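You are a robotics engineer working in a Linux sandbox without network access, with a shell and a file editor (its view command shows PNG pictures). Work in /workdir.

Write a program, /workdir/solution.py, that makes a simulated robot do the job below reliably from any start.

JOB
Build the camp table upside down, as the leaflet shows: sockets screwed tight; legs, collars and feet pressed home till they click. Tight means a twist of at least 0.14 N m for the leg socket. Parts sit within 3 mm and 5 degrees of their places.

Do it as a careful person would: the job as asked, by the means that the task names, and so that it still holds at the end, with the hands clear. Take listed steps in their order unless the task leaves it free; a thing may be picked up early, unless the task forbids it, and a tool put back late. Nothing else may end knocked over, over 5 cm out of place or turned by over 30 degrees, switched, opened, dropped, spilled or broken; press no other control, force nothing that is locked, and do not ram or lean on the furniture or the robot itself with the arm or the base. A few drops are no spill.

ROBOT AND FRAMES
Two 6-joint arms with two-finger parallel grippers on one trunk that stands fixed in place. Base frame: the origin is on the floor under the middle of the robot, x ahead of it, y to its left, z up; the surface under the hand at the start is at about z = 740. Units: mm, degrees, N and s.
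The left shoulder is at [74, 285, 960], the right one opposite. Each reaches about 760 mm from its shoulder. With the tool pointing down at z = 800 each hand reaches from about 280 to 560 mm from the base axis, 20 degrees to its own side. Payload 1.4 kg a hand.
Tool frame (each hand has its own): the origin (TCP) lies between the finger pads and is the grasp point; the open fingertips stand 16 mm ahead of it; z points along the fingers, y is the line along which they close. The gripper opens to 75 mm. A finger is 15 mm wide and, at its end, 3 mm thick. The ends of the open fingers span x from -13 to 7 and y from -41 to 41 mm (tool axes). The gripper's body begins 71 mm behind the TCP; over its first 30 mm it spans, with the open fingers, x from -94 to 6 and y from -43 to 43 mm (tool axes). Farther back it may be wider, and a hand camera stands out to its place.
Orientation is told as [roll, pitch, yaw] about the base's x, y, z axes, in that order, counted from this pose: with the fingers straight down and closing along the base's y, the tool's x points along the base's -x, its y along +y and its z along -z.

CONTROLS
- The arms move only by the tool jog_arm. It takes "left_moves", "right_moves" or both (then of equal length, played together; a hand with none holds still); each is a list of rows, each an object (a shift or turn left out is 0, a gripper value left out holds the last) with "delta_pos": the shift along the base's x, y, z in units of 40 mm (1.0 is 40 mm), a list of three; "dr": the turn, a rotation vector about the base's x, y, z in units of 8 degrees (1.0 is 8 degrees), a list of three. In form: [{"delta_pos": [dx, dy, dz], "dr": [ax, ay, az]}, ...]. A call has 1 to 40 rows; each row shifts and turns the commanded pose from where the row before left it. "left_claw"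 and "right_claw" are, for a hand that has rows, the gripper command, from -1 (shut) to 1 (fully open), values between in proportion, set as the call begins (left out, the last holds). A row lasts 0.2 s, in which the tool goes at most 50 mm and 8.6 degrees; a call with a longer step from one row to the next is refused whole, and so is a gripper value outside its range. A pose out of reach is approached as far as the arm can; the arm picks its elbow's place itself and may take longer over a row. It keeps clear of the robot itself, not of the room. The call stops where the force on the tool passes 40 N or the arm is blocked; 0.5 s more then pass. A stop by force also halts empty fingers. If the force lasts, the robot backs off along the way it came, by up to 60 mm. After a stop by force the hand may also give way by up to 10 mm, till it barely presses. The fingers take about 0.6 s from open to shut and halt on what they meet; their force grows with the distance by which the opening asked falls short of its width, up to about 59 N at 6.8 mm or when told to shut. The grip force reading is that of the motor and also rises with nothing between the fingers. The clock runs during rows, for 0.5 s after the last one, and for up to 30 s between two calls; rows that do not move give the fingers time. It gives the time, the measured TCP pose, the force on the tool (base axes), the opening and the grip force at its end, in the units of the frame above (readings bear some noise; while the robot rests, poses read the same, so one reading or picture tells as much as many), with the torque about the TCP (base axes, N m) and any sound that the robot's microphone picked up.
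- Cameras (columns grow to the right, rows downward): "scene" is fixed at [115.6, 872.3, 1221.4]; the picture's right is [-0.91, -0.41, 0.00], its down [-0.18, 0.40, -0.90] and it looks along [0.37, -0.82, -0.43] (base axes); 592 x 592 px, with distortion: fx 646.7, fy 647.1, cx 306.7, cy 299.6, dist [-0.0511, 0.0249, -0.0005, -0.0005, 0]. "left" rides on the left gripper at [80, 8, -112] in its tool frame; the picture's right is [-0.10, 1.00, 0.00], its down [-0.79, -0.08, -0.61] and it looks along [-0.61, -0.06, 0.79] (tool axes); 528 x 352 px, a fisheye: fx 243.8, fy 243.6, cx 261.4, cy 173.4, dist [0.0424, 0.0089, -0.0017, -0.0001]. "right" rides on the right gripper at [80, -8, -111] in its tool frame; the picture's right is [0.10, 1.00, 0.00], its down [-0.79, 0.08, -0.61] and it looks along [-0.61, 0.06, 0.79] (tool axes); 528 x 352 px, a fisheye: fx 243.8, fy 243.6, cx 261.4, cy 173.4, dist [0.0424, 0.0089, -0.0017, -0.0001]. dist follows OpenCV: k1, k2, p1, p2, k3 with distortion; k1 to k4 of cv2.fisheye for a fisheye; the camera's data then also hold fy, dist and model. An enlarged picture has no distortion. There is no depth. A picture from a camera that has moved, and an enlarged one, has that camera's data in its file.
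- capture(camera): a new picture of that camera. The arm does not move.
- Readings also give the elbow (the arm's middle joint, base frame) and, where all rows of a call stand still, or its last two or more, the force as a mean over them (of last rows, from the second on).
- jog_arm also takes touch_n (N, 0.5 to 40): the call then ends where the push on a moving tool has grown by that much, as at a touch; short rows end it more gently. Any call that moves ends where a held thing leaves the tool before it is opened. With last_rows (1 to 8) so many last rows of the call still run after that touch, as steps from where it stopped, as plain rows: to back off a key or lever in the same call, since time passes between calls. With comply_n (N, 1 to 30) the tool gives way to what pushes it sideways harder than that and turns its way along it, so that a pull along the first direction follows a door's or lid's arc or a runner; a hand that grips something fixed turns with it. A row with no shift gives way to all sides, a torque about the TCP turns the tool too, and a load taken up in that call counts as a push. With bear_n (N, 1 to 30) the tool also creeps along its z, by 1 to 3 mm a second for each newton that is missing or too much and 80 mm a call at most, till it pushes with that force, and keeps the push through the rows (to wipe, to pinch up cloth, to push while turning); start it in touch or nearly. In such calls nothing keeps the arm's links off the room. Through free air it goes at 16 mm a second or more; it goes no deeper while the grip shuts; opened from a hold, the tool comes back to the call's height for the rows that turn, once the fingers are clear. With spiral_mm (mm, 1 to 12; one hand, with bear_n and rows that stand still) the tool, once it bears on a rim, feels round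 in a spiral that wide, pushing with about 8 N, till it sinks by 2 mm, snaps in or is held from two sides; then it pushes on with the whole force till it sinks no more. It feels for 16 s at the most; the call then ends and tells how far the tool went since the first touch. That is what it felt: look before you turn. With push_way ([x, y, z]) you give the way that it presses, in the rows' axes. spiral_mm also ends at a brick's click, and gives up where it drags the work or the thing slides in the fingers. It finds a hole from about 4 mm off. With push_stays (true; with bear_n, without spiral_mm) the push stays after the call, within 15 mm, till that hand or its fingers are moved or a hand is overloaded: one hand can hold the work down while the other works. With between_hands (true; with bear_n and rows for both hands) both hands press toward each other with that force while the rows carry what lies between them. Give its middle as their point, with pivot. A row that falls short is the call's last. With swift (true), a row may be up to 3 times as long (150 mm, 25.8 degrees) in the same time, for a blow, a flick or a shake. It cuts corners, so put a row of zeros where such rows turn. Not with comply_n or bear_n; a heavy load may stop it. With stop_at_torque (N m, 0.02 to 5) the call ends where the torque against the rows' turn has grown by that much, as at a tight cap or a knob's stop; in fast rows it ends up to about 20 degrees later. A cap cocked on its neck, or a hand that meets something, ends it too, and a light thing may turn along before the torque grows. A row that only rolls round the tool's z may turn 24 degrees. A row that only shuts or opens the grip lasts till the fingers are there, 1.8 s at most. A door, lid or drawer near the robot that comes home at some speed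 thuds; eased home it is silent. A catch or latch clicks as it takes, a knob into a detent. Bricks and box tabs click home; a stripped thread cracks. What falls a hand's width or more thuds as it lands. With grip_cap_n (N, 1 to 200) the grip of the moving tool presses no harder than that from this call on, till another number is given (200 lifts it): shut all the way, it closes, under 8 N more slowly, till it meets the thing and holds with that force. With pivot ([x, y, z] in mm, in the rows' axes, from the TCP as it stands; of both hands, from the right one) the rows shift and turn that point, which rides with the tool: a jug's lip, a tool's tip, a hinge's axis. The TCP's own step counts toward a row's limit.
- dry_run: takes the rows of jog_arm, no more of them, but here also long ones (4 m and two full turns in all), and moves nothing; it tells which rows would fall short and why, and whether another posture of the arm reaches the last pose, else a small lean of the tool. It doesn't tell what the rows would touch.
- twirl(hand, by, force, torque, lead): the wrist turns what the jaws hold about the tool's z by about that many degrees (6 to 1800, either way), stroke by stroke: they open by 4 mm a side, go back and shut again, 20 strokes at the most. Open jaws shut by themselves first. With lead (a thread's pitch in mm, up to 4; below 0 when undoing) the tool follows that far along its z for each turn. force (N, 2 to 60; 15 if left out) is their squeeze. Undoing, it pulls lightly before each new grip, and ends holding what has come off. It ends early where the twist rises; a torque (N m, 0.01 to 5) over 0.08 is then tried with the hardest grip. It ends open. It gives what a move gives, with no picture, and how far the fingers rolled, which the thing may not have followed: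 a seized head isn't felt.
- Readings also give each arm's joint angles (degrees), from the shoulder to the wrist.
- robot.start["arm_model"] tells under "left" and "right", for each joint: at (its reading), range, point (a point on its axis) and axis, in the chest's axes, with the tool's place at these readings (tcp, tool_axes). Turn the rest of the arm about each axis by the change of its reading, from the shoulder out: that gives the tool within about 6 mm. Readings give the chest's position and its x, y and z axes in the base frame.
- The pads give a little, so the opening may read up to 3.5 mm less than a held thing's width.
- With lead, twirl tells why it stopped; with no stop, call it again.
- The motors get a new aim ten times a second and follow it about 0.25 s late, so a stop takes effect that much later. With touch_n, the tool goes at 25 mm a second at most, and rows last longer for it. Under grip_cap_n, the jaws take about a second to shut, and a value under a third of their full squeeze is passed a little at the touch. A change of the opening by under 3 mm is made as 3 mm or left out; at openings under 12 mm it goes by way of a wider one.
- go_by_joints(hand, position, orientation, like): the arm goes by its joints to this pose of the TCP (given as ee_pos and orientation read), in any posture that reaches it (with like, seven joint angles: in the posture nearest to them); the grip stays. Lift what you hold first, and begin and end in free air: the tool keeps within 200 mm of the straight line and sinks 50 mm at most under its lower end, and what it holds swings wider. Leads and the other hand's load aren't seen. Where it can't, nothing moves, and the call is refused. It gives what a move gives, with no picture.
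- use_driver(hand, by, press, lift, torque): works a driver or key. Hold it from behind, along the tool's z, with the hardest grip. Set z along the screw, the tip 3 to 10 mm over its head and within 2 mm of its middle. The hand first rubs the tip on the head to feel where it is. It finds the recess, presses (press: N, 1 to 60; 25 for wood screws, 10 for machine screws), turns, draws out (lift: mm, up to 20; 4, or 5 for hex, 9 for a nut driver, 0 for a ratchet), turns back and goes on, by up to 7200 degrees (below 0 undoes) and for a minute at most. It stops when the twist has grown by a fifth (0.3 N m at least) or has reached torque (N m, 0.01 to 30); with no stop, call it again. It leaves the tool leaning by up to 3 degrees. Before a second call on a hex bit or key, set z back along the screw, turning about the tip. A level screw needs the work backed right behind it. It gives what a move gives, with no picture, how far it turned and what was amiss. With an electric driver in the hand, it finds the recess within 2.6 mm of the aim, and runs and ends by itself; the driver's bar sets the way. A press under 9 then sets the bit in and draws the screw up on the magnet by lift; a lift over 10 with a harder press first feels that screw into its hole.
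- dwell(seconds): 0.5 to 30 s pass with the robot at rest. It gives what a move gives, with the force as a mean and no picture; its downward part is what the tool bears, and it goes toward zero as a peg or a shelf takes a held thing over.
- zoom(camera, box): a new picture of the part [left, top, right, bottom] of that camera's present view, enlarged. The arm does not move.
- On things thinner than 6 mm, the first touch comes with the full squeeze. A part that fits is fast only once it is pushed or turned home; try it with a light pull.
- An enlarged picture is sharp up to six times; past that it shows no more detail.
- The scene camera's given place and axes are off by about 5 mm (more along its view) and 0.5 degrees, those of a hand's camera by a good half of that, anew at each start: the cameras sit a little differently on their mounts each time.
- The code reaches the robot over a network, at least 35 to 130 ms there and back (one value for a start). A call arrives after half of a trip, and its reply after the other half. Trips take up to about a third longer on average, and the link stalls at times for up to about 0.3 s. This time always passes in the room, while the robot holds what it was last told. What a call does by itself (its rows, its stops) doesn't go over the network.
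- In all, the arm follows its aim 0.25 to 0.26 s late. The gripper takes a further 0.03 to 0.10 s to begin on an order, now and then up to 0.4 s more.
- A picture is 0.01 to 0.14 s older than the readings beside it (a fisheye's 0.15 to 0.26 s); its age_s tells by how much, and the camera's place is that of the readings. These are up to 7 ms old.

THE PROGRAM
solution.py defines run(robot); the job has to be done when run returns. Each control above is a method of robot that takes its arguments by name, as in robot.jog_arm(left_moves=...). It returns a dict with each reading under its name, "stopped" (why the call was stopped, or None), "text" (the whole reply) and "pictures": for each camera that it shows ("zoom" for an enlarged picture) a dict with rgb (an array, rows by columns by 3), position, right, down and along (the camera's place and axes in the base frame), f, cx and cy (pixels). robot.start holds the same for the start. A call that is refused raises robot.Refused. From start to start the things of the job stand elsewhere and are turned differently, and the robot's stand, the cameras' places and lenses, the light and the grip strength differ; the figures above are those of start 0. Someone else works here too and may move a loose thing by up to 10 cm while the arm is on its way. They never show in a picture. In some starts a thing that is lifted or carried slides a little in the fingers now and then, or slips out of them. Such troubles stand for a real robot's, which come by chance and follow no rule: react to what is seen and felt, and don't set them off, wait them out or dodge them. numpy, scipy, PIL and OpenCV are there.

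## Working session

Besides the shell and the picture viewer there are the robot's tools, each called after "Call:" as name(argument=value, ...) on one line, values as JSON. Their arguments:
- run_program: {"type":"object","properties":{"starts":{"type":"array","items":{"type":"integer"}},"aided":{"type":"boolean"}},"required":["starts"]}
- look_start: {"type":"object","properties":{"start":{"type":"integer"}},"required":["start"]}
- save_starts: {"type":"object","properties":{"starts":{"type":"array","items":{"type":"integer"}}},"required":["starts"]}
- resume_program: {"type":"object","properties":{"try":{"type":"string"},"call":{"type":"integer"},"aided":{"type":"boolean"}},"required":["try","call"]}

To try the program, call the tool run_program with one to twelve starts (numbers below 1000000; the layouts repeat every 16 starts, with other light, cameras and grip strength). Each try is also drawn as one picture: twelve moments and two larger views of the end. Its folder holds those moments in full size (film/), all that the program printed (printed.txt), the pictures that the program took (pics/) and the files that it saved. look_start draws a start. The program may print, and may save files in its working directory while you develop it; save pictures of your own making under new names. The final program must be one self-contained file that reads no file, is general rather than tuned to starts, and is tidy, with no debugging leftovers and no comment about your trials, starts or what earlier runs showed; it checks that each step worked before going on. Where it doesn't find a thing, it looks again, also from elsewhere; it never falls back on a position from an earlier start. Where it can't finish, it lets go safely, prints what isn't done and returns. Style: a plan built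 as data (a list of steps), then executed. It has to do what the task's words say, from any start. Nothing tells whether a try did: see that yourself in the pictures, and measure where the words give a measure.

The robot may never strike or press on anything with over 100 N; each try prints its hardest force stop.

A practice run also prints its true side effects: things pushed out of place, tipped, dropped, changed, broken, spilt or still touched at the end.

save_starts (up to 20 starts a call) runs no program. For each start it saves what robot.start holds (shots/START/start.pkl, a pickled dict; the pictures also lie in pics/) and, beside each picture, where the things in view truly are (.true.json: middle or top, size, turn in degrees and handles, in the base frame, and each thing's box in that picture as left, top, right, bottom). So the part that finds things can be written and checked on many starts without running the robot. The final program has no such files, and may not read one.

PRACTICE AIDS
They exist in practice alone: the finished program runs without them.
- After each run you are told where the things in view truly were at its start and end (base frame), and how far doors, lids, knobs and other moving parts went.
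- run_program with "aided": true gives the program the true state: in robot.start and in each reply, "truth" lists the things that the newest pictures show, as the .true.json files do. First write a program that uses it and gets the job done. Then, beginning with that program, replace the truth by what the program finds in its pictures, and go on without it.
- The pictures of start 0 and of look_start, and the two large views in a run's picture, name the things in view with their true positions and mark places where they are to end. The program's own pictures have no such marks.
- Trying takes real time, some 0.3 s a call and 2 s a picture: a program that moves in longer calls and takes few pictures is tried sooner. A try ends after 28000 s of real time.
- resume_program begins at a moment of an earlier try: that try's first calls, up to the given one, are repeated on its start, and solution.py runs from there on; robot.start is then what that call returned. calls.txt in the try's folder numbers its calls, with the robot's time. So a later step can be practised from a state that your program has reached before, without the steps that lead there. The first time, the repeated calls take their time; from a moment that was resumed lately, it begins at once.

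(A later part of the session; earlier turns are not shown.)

```bash
cd /workdir; grep -n "perform socket/0" runs/030_start53/out.txt; awk '/perform socket\/0/{c++} c==2' runs/030_start53/out.txt | cut -c1-190 | grep -v "^.*\. grip\|\. settle" | head -120
```

```text
210:[228 580] perform socket/0
584:[593 1344] perform socket/0
[593 1344] perform socket/0
[593 1344]   screw socket/0
[593 1344]     confirm left <socket top 0>
[594 1344]       obs l  True tool/top moved [ 0.1  0.1  0.5 -0.9  3.3 -0.2] top [-13.4 416.5 215.3] board [  0.1 434.8 203.1 751.6]
[597 1352]       obs l  True tool/top moved [ 0.  -0.1 -0.3 -2.5 -0.4  0.9] top [-13.  418.1 215. ] board [  0.1 434.9 203.1 751.7]
[597 1352]       remeasure left <socket top 0>
[598 1352]         refit socket [472.4  69.4 780.9] tilt 0.3 q0.77 v1.0 moved [ 0.2  0.2  0.   0.7  0.2 -0.4]
[598 1352]         = True
[602 1361]     obs l  True tool/top moved [-0.2 -0.1  0.   0.  -1.8 -0.2] top [-13.  418.2 215.3] board [  0.1 435.  203.  751.7]
[606 1373]     . twist [471.7  69.9 799.9] lag [-0.2 -0.2 -0.3  0.6  1.   0.2] F [ 3.3 -2.6  0. ] Mz 0.04 w 24.5
[608 1374]     obs r  True tool/top moved [-0.  -0.   0.1  4.  -2.5  0.1] top [-13.3 416.9 217.9] board [  0.1 435.  203.  751.7]
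[609 1380]     . screw [468.5  71.2 795.9] lag [ 1.4 -0.8  0.   0.5 -0.6  3.6] F [ 1.3 -1.2 -0.5] Mz -0.01 w 44.5
[616 1394]     . twist [470.7  68.9 799.2] lag [-0.1  0.  -0.1  0.9  3.   0.3] F [0.3 0.1 0.8] Mz 0.03 w 25.0
[618 1395]     obs r  True tool/top moved [-0.   0.   0.1  0.7 -0.2  0. ] top [-13.3 416.9 218.1] board [  0.1 435.  203.  751.6]
[619 1401]     . screw [467.7  70.5 794.9] lag [ 1.5 -1.   0.2  1.1  0.2  4. ] F [-0.2 -1.  -0.4] Mz -0.01 w 44.0
[624 1412]     . twist [468.6  68.1 798.5] lag [-0.4 -0.5 -0.1  2.9  3.8  0.4] F [-0.7 -1.  -0.6] Mz -0.01 w 23.0
[626 1414]     obs r  True tool/top moved [-0.  -0.   0.4  4.5 -0.1  0.1] top [-13.7 415.7 218.3] board [  0.1 435.  203.  751.6]
[627 1420]     . screw [466.2  69.5 797.4] lag [ 1.3 -1.3  0.2  0.5  0.9  0.9] F [-1.8  0.6 -0.5] Mz -0.02 w 44.0
[631 1430]     . twist [468.7  69.5 798.3] lag [-0.3 -0.6 -0.2  2.   2.3  0.1] F [-0.7 -0.3  0.3] Mz -0.01 w 24.5
[633 1432]     obs r  True tool/top moved [-0.  -0.  -0.   0.5 -0.  -0. ] top [-13.7 415.4 218.4] board [  0.1 435.  203.  751.6]
[634 1438]     . screw [467.7  70.9 797. ] lag [ 1.4 -0.9  0.2 -1.4 -0.4  0.7] F [ 0.8 -0.6 -0.9] Mz -0.01 w 44.5
[638 1448]     . twist [467.2  69.5 798.5] lag [-0.4 -0.5 -0.2  3.3  2.3 -0.7] F [ 1.2 -1.8  0.3] Mz 0.05 w 24.8
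[640 1450]     obs r  True tool/top moved [-0.   0.   0.3  3.1 -0.2 -0. ] top [-14.  414.6 218.7] board [  0.1 435.  203.  751.6]
[641 1456]     . screw [464.1  71.2 796.9] lag [ 1.2 -1.2  0.1  0.7 -0.6  0.2] F [ 0.7 -0.8  0.1] Mz 0.04 w 43.8
[645 1466]     . twist [466.6  69.4 800.1] lag [-0.3 -0.8 -0.2  3.3  2.4 -2.9] F [-2.2  0.1  1.6] Mz 0.05 w 24.2
[647 1468]     obs r  True tool/top moved [-0.   0.   0.2  1.5 -0.  -0. ] top [-14.1 414.2 218.8] board [  0.1 435.  203.  751.6]
[648 1474]     . screw [464.   70.1 795.1] lag [ 1.2 -0.9  0.1 -0.   0.4  1.5] F [ 0.7 -0.4  0.3] Mz 0.05 w 44.2
[652 1484]     . twist [463.5  61.5 797.4] lag [0. 0. 0. 0. 0. 0.] F [0.7 0.2 0.3] Mz -0.01 w 0.0 stopped in row 25 (left hand): the held thing left the tool; the commanded pose is now the m
[654 1486]     obs r  True tool/top moved [ 0.  -0.  -1.  -8.7 -8.   0. ] top [-13.1 416.4 226.6] board [  0.1 435.  203.  751.6]
[655 1492]     . screw [468.8  81.5 794.3] lag [ 1.  -0.9 -0.1  0.  -2.2  2.2] F [ 1.4 -0.8 -0.7] Mz -0.04 w 43.5
[659 1497]     . screw [468.3  78.8 795.2] lag [ 0.9  0.1 -3.1 -2.2  2.2 -3.5] F [-1.5  0.6  0. ] Mz 0.48 w 24.2
[660 1497]     obs r  True tool/top moved [ 0.  -0.   0.7  5.9 -0.2  0. ] top [-13.8 416.2 226.9] board [  0.1 435.  203.  751.7]
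[661 1498]     . screw [467.5  78.5 795.9] lag [ 1.2  0.3 -2.9 -3.4  2.3 -4.2] F [ 2.9 -1.5  0.2] Mz 0.46 w 24.5
[662 1498]     obs r  True tool/top moved [ 0.   0.   0.3  2.9  0.4 -0. ] top [-14.1 415.5 226.6] board [  0.1 435.  203.  751.6]
[663 1500]     . screw [466.8  78.7 795.5] lag [ 1.   0.3 -3.1 -4.2  1.7 -3.8] F [ 0.2 -0.8 -0.3] Mz 0.4 w 24.5
[664 1500]     obs r  True tool/top moved [ 0.   0.   0.1  1.6  0.3 -0. ] top [-14.2 415.1 226.5] board [  0.1 435.  203.  751.6]
[665 1501]     . screw [465.3  77.9 795.6] lag [ 1.   0.2 -2.3 -3.5  2.2 -3.9] F [-0.4 -0.3  0.9] Mz 0.27 w 24.2
[666 1501]     obs r  True tool/top moved [0.  0.  0.4 4.1 0.5 0. ] top [-14.6 414.2 226.2] board [  0.1 435.  203.  751.6]
[667 1502]     . screw [466.   78.2 795.4] lag [ 0.9  0.7 -0.8 -6.1  1.5 -3.6] F [1.9 0.4 0.3] Mz 0.03 w 23.5
[668 1502]     obs r  True tool/top moved [ 0.  -0.   0.   0.1 -0.4  0.1] top [-14.6 414.2 226.6] board [  0.1 435.  203.  751.6]
[669 1504]     . screw [465.8  78.1 795.5] lag [ 0.9  1.  -0.8 -6.1  2.1 -3.7] F [ 2.8 -0.8 -0.1] Mz 0.06 w 23.0
[670 1504]     obs r  True tool/top moved [ 0.  -0.   0.1  1.6  0.   0.1] top [-14.7 413.7 226.7] board [  0.1 435.  203.  751.7]
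[671 1505]     . screw [465.6  77.9 795.3] lag [ 0.9  1.  -1.5 -6.7  2.5 -3.5] F [0.5 0.5 0. ] Mz 0.16 w 22.8
[672 1505]     obs r  True tool/top moved [-0.   0.   0.1  1.7  0.5 -0. ] top [-14.9 413.2 226.3] board [  0.1 435.  203.  751.6]
[673 1507]     . screw [463.3  76.9 795.4] lag [ 0.8  0.7 -2.2 -5.4  2.9 -3.6] F [ 0.6  0.4 -0.1] Mz 0.28 w 22.5
[674 1507]     obs r  True tool/top moved [-0.   0.   0.6  6.   1.  -0. ] top [-15.5 411.8 225.7] board [  0.1 435.  203.  751.6]
[675 1508]     . screw [462.3  76.5 796.5] lag [ 0.6  0.2 -1.9 -4.9  0.5 -0. ] F [ 4.5 -2.9  0.6] Mz 0.18 w 22.5
[681 1520]     . twist [470.1  65.6 799.7] lag [0. 0. 0. 0. 0. 0.] F [-4.   2.6  0.6] Mz 0.03 w 9.5 stopped in row 15 (left hand): the held thing left the tool; the commanded pose is now the
[683 1522]     obs r  True tool/top moved [-0.   0.   0.8  8.8  1.3  0. ] top [-16.2 409.2 225.3] board [  0.1 435.  203.  751.6]
[684 1526]     . screw [452.7  75.1 798.7] lag [ 0.2 -0.5  0.4  1.   0.2 -2.3] F [-0.5 -0.2 -0.4] Mz -0.01 w 44.0
[689 1532]     . screw [454.2  75.  795.3] lag [ 0.5  0.4 -3.9 -3.2  2.  -3.5] F [ 0.6 -1.6  2.3] Mz 0.57 w 24.0
[690 1532]     obs r  True tool/top moved [ 0.  -0.   0.1  1.1  0.1  0.1] top [-16.3 408.9 225.3] board [  0.1 435.  203.  751.6]
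[691 1533]     . screw [453.1  74.7 795.3] lag [ 0.8  0.6 -3.6 -2.8  2.4 -3.4] F [-2.  -0.1  0.8] Mz 0.61 w 24.2
[692 1533]     obs r  True tool/top moved [ 0.  -0.   0.3  2.7  0.5  0.1] top [-16.6 408.2 225. ] board [  0.1 435.  203.  751.6]
[693 1534]     . screw [453.2  74.5 795.5] lag [ 0.9  0.9 -3.3 -4.3  2.3 -3.6] F [ 1.7 -0.7 -0.1] Mz 0.43 w 24.5
[694 1534]     obs r  True tool/top moved [-0.   0.   0.   0.1  0.1  0. ] top [-16.6 408.2 225. ] board [  0.1 435.  203.  751.6]
[695 1536]     . screw [452.   74.4 795.6] lag [ 0.7  0.8 -2.4 -3.2  2.4 -3.7] F [-0.4 -0.2  1. ] Mz 0.33 w 24.5
[696 1536]     obs r  True tool/top moved [-0.  -0.   0.4  4.   0.8  0. ] top [-17.  407.4 224.5] board [  0.1 435.  203.  751.6]
[697 1537]     . screw [452.1  74.5 795.6] lag [ 0.6  1.1 -1.  -5.1  1.7 -3.7] F [1.2 1.5 0.3] Mz 0.01 w 23.8
[698 1537]     obs r  True tool/top moved [-0.  -0.   0.1  1.4  0.4 -0. ] top [-17.1 406.9 224.3] board [  0.1 435.  203.  751.6]
[699 1538]     . screw [452.5  74.3 795.8] lag [ 0.6  1.3 -0.5 -6.4  1.7 -3.9] F [ 2.  -0.6  0.9] Mz 0.01 w 23.0
[700 1538]     obs r  True tool/top moved [-0.  -0.   0.1  1.4  0.   0.1] top [-17.2 406.6 224.4] board [  0.1 435.  203.  751.6]
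[701 1540]     . screw [452.4  74.6 795.5] lag [ 0.7  1.4 -1.4 -7.   1.5 -3.6] F [-0.8  0.7  0.1] Mz 0.09 w 22.8
[702 1540]     obs r  True tool/top moved [ 0.  -0.   0.   0.4 -0.   0.1] top [-17.3 406.5 224.5] board [  0.1 435.  203.  751.6]
[703 1541]     . screw [452.4  74.4 796. ] lag [ 0.7  1.4 -2.3 -7.3  1.7 -4.1] F [ 3.1 -1.1  0.3] Mz 0.22 w 22.5
[704 1541]     obs r  True tool/top moved [-0.   0.   0.2  2.   0.7 -0. ] top [-17.4 406.  224. ] board [  0.1 435.  203.  751.6]
[705 1542]     . screw [452.1  73.7 796.1] lag [ 0.1  1.  -2.1 -5.7  0.   0.4] F [ 3.1 -1.4  0.2] Mz 0.22 w 22.5
[711 1555]     . twist [456.2  62.3 797.4] lag [0. 0. 0. 0. 0. 0.] F [-2.1  1.5 -0.2] Mz -0.01 w 9.5 stopped in row 15 (left hand): the held thing left the tool; the commanded pose is now th
[713 1556]     obs r  True tool/top moved [-0.   0.   1.  11.6  2.3  0. ] top [-18.5 402.8 223.3] board [  0.1 435.  203.  751.6]
[714 1561]     . screw [441.6  72.1 797.7] lag [-0.3 -0.4  0.1 -0.2 -0.6 -1.2] F [-3.8  1.8  0.4] Mz 0.0 w 44.5
[717 1564]     . screw [441.9  70.6 797.8] lag [ 0.3  0.5 -3.8 -3.1  2.8 -5.8] F [ 2.  -2.2  3.4] Mz 0.76 w 23.8
[718 1564]     obs r  True tool/top moved [ 0.   0.   0.   0.2 -0.3  0.1] top [-18.5 402.6 223.7] board [  0.1 435.  203.  751.6]
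[719 1566]     . screw [442.2  70.7 798.1] lag [ 0.8  0.7 -3.9 -3.7  3.3 -6.1] F [ 2.6 -2.1  3. ] Mz 0.51 w 24.0
[720 1566]     obs r  True tool/top moved [ 0.  -0.   0.   0.  -0.1  0.1] top [-18.5 402.6 223.9] board [  0.1 435.  203.  751.6]
[721 1567]     . screw [442.3  71.2 797.7] lag [ 0.8  0.8 -3.5 -3.9  3.  -5.7] F [ 1.1 -1.7  2. ] Mz 0.49 w 24.2
[722 1567]     obs r  True tool/top moved [ 0.  -0.   0.   0.2 -0.   0.1] top [-18.5 402.6 223.9] board [  0.1 435.  203.  751.6]
[723 1568]     . screw [442.7  71.6 797.7] lag [ 0.9  0.9 -2.8 -4.5  2.8 -5.7] F [ 1.8 -0.8  2.9] Mz 0.35 w 24.2
[724 1568]     obs r  True tool/top moved [ 0.  -0.  -0.  -0.  -0.1  0.1] top [-18.5 402.6 224. ] board [  0.1 435.  203.  751.6]
[725 1570]     . screw [442.7  72.5 797.8] lag [ 0.9  0.9 -2.5 -4.5  2.1 -5.8] F [ 3.7 -0.8  0.3] Mz 0.28 w 24.0
[726 1570]     obs r  True tool/top moved [-0.   0.   0.1  0.8  0.3  0. ] top [-18.6 402.4 223.8] board [  0.1 435.  203.  751.6]
[727 1571]     . screw [443.1  71.5 797.5] lag [ 0.9  1.4 -0.5 -5.3  2.9 -5.5] F [2.4 0.4 1.4] Mz -0.04 w 23.5
[728 1571]     obs r  True tool/top moved [-0.   0.   0.   0.2  0.1  0. ] top [-18.6 402.3 223.8] board [  0.1 435.  203.  751.6]
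[729 1572]     . screw [443.9  71.6 797.7] lag [ 0.8  1.5 -0.5 -6.3  2.9 -5.7] F [ 1.8 -0.4  2.6] Mz 0.0 w 22.8
[730 1572]     obs r  True tool/top moved [-0.   0.   0.  -0.   0.1  0. ] top [-18.6 402.4 223.7] board [  0.1 435.  203.  751.6]
[731 1574]     . screw [444.3  71.6 797.6] lag [ 0.7  1.5 -1.6 -6.8  2.9 -5.6] F [0.4 1.  1.6] Mz 0.16 w 22.5
[732 1574]     obs r  True tool/top moved [-0.  -0.   0.   0.1 -0.   0. ] top [-18.6 402.3 223.8] board [  0.1 435.  203.  751.6]
[733 1575]     . screw [444.   71.5 797.8] lag [ 0.1  0.9 -1.5 -4.2  1.3 -1.4] F [-2.3  1.5 -0.7] Mz 0.09 w 22.5
[737 1586]     . twist [449.2  50.9 797.4] lag [0. 0. 0. 0. 0. 0.] F [-0.4  0.1 -1. ] Mz 0.01 w 0.5 stopped in row 19 (left hand): the held thing left the tool; the commanded pose is now the
[739 1588]     obs r  True tool/top moved [-0.   0.  -0.2 -0.9 -0.4 -0. ] top [-18.4 401.6 224.2] board [  0.1 435.  203.  751.6]
[740 1593]     . screw [438.4  78.8 792.7] lag [ 1.  -1.5 -0.1  2.1 -6.2  3.7] F [-3.9  1.1 -0.1] Mz -0.06 w 44.5
[744 1597]     . screw [440.5  70.8 797.7] lag [ 0.6  0.7 -4.3 -2.8  3.7 -5.7] F [-1.5 -0.6  1.7] Mz 0.66 w 23.8
[745 1597]     obs r  True tool/top moved [ 0.  -0.   0.2  1.8  0.3  0.1] top [-18.6 401.7 224.1] board [  0.1 435.  203.  751.6]
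[746 1598]     . screw [439.8  70.7 797.6] lag [ 0.8  0.7 -3.7 -2.7  3.6 -5.6] F [-0.3 -1.2  0. ] Mz 0.61 w 24.0
[747 1598]     obs r  True tool/top moved [ 0.  -0.   0.1  1.2  0.2  0. ] top [-18.7 401.4 224.1] board [  0.1 435.  203.  751.6]
[748 1600]     . screw [440.1  71.  797.8] lag [ 0.8  1.  -3.7 -3.7  3.2 -5.8] F [ 0.8 -1.5  0.6] Mz 0.53 w 24.2
[749 1600]     obs r  True tool/top moved [ 0.  -0.   0.   0.1  0.   0. ] top [-18.7 401.3 224. ] board [  0.1 435.  203.  751.6]
[750 1601]     . screw [439.3  70.9 797.8] lag [ 0.9  0.7 -3.2 -2.9  3.4 -5.9] F [-0.7 -0.9 -1.3] Mz 0.41 w 24.2
[751 1601]     obs r  True tool/top moved [ 0.  -0.   0.3  3.1  0.7  0. ] top [-19.  400.6 223.8] board [  0.1 435.  203.  751.6]
[752 1602]     . screw [439.9  71.4 797.9] lag [ 0.9  1.2 -2.5 -5.1  2.6 -5.9] F [ 1.  -1.3  1.8] Mz 0.32 w 24.0
[753 1602]     obs r  True tool/top moved [-0.  -0.   0.   0.1  0.4 -0. ] top [-19.1 400.6 223.4] board [  0.1 435.  203.  751.5]
[754 1604]     . screw [441.1  71.5 798. ] lag [ 0.9  1.4 -0.5 -6.4  2.2 -5.9] F [0.8 0.3 0.3] Mz 0.01 w 23.2
[755 1604]     obs r  True tool/top moved [-0.   0.   0.   0.1  0.2 -0. ] top [-19.1 400.6 223.1] board [  0.1 435.  203.  751.5]
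[756 1605]     . screw [441.6  71.4 797.8] lag [ 0.8  1.4 -0.9 -7.   2.2 -5.7] F [-1.   1.3  0.7] Mz 0.09 w 22.8
[757 1605]     obs r  True tool/top moved [-0.  -0.  -0.  -0.   0.1 -0. ] top [-19.1 400.6 223.1] board [  0.1 435.  203.  751.5]
[758 1606]     . screw [442.2  71.7 797.7] lag [ 0.8  1.5 -1.9 -7.7  1.8 -5.6] F [0.7 0.8 0.9] Mz 0.14 w 22.5
[759 1606]     obs r  True tool/top moved [-0.   0.   0.   0.1  0.1 -0. ] top [-19.1 400.6 223. ] board [  0.1 435.  203.  751.5]
[760 1608]     . screw [442.1  71.4 798.3] lag [ 0.4  1.  -1.7 -5.4  0.2 -2. ] F [-0.4  0.7 -0.3] Mz 0.11 w 22.5
[766 1620]     . twist [446.2  59.4 796.2] lag [0. 0. 0. 0. 0. 0.] F [-2.8  0.  -0.2] Mz 0.02 w 0.0 stopped in row 15 (left hand): the held thing left the tool; the commanded pose is now the
[768 1622]     obs r  True tool/top moved [-0.   0.   0.9 12.2  2.3 -0. ] top [-20.  395.8 223.2] board [  0.1 435.  203.  751.5]
[769 1626]     . screw [430.7  71.6 797.5] lag [-0.3 -0.3  0.1 -0.3 -1.1 -1.1] F [-2.9  0.8 -0.7] Mz -0.03 w 43.8
[772 1630]     . screw [430.9  70.5 797.4] lag [ 0.4  0.5 -4.5 -3.1  1.9 -5.3] F [ 1.  -1.4  5.7] Mz 0.7 w 23.5
[773 1630]     obs r  True tool/top moved [-0.   0.   0.1  1.2  0.5 -0. ] top [-20.1 395.6 222.9] board [  0.1 435.  203.  751.5]
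[774 1631]     . screw [429.1  69.7 797.5] lag [ 0.8  0.1 -4.2 -1.9  2.4 -5.4] F [-0.8 -1.1  2. ] Mz 0.68 w 23.8
[775 1631]     obs r  True tool/top moved [-0.   0.   0.7  6.1  2.  -0. ] top [-20.9 395.1 221.9] board [  0.1 435.  203.  751.5]
[776 1632]     . screw [429.3  69.8 797.6] lag [ 0.7  0.3 -4.4 -4.6  0.9 -5.5] F [1.9 0.5 2.9] Mz 0.59 w 24.0
[777 1632]     obs r  True tool/top moved [ 0.   0.   0.   0.3 -0.   0. ] top [-20.9 395.3 221.9] board [  0.1 435.  203.  751.5]
[778 1633]     . screw [430.4  70.3 797.6] lag [ 0.7  0.7 -3.7 -5.8  0.5 -5.4] F [1.1 0.6 1.7] Mz 0.43 w 24.2
[779 1633]     obs r  True tool/top moved [0.  0.  0.1 0.6 0.1 0. ] top [-21.  395.3 221.8] board [  0.1 435.  203.  751.5]
[780 1635]     . screw [431.6  70.1 797.6] lag [ 0.8  1.3 -1.2 -7.2  0.8 -5.4] F [0.8 0.9 3.4] Mz 0.03 w 23.5
[781 1635]     obs r  True tool/top moved [-0.   0.   0.   0.2  0.2 -0. ] top [-21.  395.3 221.7] board [  0.1 435.  203.1 751.5]
```

```bash
cd /workdir; cat runs/030_start53/calls.txt | head -5; ls runs/030_start53; cat runs/030_start53/printed.txt | tail -30
```

```text
1 0.1 s capture
2 0.3 s capture
3 0.4 s capture
4 6.1 s jog_arm
5 8.5 s jog_arm
calls.txt
cp00.pkl
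cp01.pkl
cp02.pkl
cp03.pkl
cp04.pkl
cp05.pkl
cp06.pkl
cp07.pkl
cp08.pkl
cp09.pkl
cp10.pkl
cp11.pkl
cp12.pkl
cp13.pkl
cp14.pkl
cp15.pkl
cp16.pkl
cp17.pkl
cp18.pkl
cp19.pkl
dbg
dump
film
film.png
jog.txt
out.txt
pics
printed.txt
solution.py
```

```bash
cd /workdir; for s in 44 46 48 50 52 53; do echo "== $s (layout $((s%16)))"; grep -E "FAILED|CRASH|CAPPED|END|Not done|built" runs/030_start$s/out.txt | cut -c1-170; done
```

```text
== 44 (layout 12)
[274 919] CAPPED
[274 919] END pics 235 cpu 805
== 46 (layout 14)
[83 207]   FAILED g [<collar board None>] no collar can be reached
[83 207]   FAILED g [<collar board None>] no collar can be reached
[83 207]   FAILED g [<collar board None>] no collar can be reached
[83 207]   FAILED g [<collar board None>] no collar can be reached
[831 1580] FAILED _perform2 long brace/0 the long brace didn't go on
[878 1671] FAILED _perform2 long brace/2 something is in the left hand's way
[880 1674]   FAILED g left the long brace can't be put there as it is held
[882 1676]   FAILED g left the long brace can't be put there as it is held
[884 1678]   FAILED g left the long brace can't be put there as it is held
[886 1680]   FAILED g left the long brace can't be put there as it is held
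[915 1722] FAILED _perform2 long brace/0 a long brace isn't where it should be
[924 1794] CAPPED
[924 1794] END pics 261 cpu 863
== 48 (layout 0)
[273 885] CAPPED
[273 885] END pics 236 cpu 803
== 50 (layout 2)
[657 1628] CAPPED
[657 1628] END pics 297 cpu 801
== 52 (layout 4)
[236 713] FAILED _perform2 socket/1 a pose is out of the left arm's reach
[716 1726] CAPPED
[716 1726] END pics 298 cpu 804
== 53 (layout 5)
[286 691] FAILED _perform2 socket/0 the left fingers didn't close on the part as they should
[1335 2438] FAILED _perform2 collar/2 no collar can be reached
[1335 2438] FAILED _perform2 collar/2 no collar can be reached
[1335 2438] FAILED _perform2 collar/2 no collar can be reached
[1335 2438] FAILED _perform2 collar/2 no collar can be reached
Not done: collar at corner 2, foot at corner 1, foot at corner 0, foot at corner 3, foot at corner 2
[1337 2452] END pics 382 cpu 623
```

```bash
cd /workdir; W=200 dev/o 030_start52 195 240 all | grep -v "identify" | tail -60
```

```text
[195 644] . grip [600.5 -88.9 879.9] lag [-0.1 0.2 -0.1 -1.2 0.6 -2.9] F [ 0. -0.1 -1.1] Mz 0.0 w 44.0
[197 646] obs r True tool/top moved [ 0.1 -0.2 -0. 1.3 0.4 0.3] top [ -1.4 552.9 89.3] board [ -1.4 553.4 89.6 750.4]
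[197 646] remeasure right <socket board None>
[198 646] refit socket [ 367.3 -149. 753.5] tilt 96.4 q0.82 v1.0 moved [ 0. -0. -0.8 1.2 -0. -0. ]
[198 646] = True
[201 651] . grip [ 354.8 -150.2 763.4] lag [ 0. -0.3 0.3 0.9 -0.4 0.9] F [-0.2 -0.5 0.1] Mz -0.01 w 28.3
[202 653] place right <socket right None> S[ 445. -155.4 766.6]t96
[204 658] obs r True tool/top moved [ 0.3 0.1 -0. -0.1 -4.1 -0.5] top [ -1.5 552.4 89.4] board [ -1.5 552.9 89.9 750.4]
[204 658] measure_hold right <socket right None>
[205 658] fit socket [ 436.4 -155.2 808.6] tilt 98.2 q0.94 n101 moved [-2. -1.9 0.1 0.1 -0.7 0.7]
[208 662] lower [ 438.2 -148.5 774.5] -1
[209 664] = -0.40
[209 664] = [ 438.2 -148.5 774.5]
[209 664] release right <socket right None> [ 444.1 -154.9 766.6]
[210 664] . ease [ 439.1 -147.6 774.5] lag [ 0.1 0.3 -0.2 0.1 -0.5 -0.4] F [ 0.3 -0.3 0.1] Mz -0.04 w 28.3
[211 666] . grip [ 439.3 -147.9 774.5] lag [ 0.1 0.4 -0.3 -0.1 -0.2 -0.4] F [ 0.5 0.8 -0.1] Mz -0.02 w 44.2
[212 668] route socket [ 430.1 -140.8 764.4] [M(left ga40- w24 [ 6.1 0. 40.6] S[640.8 217.1 756.4]t0)] 0s
[212 668] grasp <socket board None> M(left ga40- w24 [ 6.1 0. 40.6] S[640.8 217.1 756.4]t0)
[213 670] . grip [ 322.4 290.9 1254.9] lag [ 0.2 -0.1 -0.1 0.7 0.1 -0.2] F [0.3 0.5 0.1] Mz -0.01 w 38.1
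[216 680] obs l True tool/top moved [ 0.1 0.3 0.1 1.1 1.2 -0.7] top [ -1.5 552. 89.9] board [ -1.5 552.4 90.4 750.3]
[216 680] remeasure left <socket board None>
[217 680] refit socket [ 432.5 -140.4 764.6] tilt 95.1 q0.84 v1.0 moved [0.9 1. 1.8 2.8 0.1 0.3]
[217 680] = True
[221 687] . grip [ 417. -125.5 767.8] lag [ 0.1 0.1 0. 0.2 -0.5 0.5] F [-0.8 -0.4 0.3] Mz -0.01 w 23.8
[222 688] place left <socket left None> S[640.8 217.1 756.4]t0
[226 698] obs l True tool/top moved [-0.6 0.9 -0.3 -4. -4.8 2.1] top [ -1.4 552.3 90.6] board [ -1.4 552.7 91.2 748.7]
[226 698] measure_hold left <socket left None>
[227 698] fit socket [636.1 219. 820.4] tilt 1.5 q0.72 n89 moved [-0.5 -0.2 0. 0.2 0.2 -1. ]
[228 700] gauge left <socket left None> [<stud top 1>]
[231 708] obs r True tool/top moved [-0. -0.1 -0. -0.1 0.4 -0.1] top [ -1.4 552.4 90.8] board [ -1.3 552.7 91.4 748.7]
[233 708] fit stud [640.7 218.2 767.3] tilt 0.0 q0.90 n34 moved [ 0. 0. -0. 0.2 -0.4 1.3]
[233 708] fit stud [640.5 218.7 765.9] tilt 0.0 q0.00 n0 moved [0. 0. 0. 0. 0. 0.]
[233 708] fit socket [640.3 219.5 780.6] tilt 0.5 q0.17 n74 moved [ 0.3 0.5 -0. -0.3 0.4 -0.7]
[233 708] sd [12.8 12.5 15. 14.3 17.1 11.9] eyes [-178. -191. 99.]
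[235 713] obs r True tool/top moved [-0.1 -0.1 -0.1 0.4 -0.5 0.1] top [ -1.4 552.4 90.7] board [ -1.3 552.7 91.3 748.8]
[236 713] fit stud [640.6 218.2 767.3] tilt 0.0 q0.90 n34 moved [ 0. 0. -0. 0.1 -0.4 1.3]
[236 713] fit stud [640.5 218.6 766. ] tilt 0.0 q0.00 n0 moved [0. 0. 0. 0. 0. 0.]
[236 713] fit stud [639.5 220.3 766.6] tilt 0.0 q0.61 n33 moved [ 0. 0. -0. -1. 1.7 0.6]
[236 713] fit socket [630.9 220.2 778.7] tilt 0.7 q0.95 n162 moved [-0.3 0.7 0.6 -9.9 1. -2.9]
[236 713] sd [ 4.1 5.5 14.2 4.3 3. 6.5] eyes [-169. -192. 101.] [-258. -85. 53.]
[236 713] = [[0.2 0.1]
[236 713] SETBACK a pose is out of the left arm's reach
[236 713] FAILED _perform2 socket/1 a pose is out of the left arm's reach
[236 713] recover
[236 713] free_hand left
[237 715] . ease [643.2 223.7 834.7] lag [ -0.4 1.6 -0.2 -4.7 0.5 -11.2] F [-7.8 -1.1 1.8] Mz -0.04 w 23.8
[238 717] put_away left <socket left None>
[238 717] place left <socket left None> S[555.5 208.3 754.8]t0
[240 725] . follow [568. 212.3 852.1] lag [ 0.1 4. -0.1 -5.4 -1.3 -17.8] F [-6.3 -0.5 0.3] Mz -0.01 w 23.8
```

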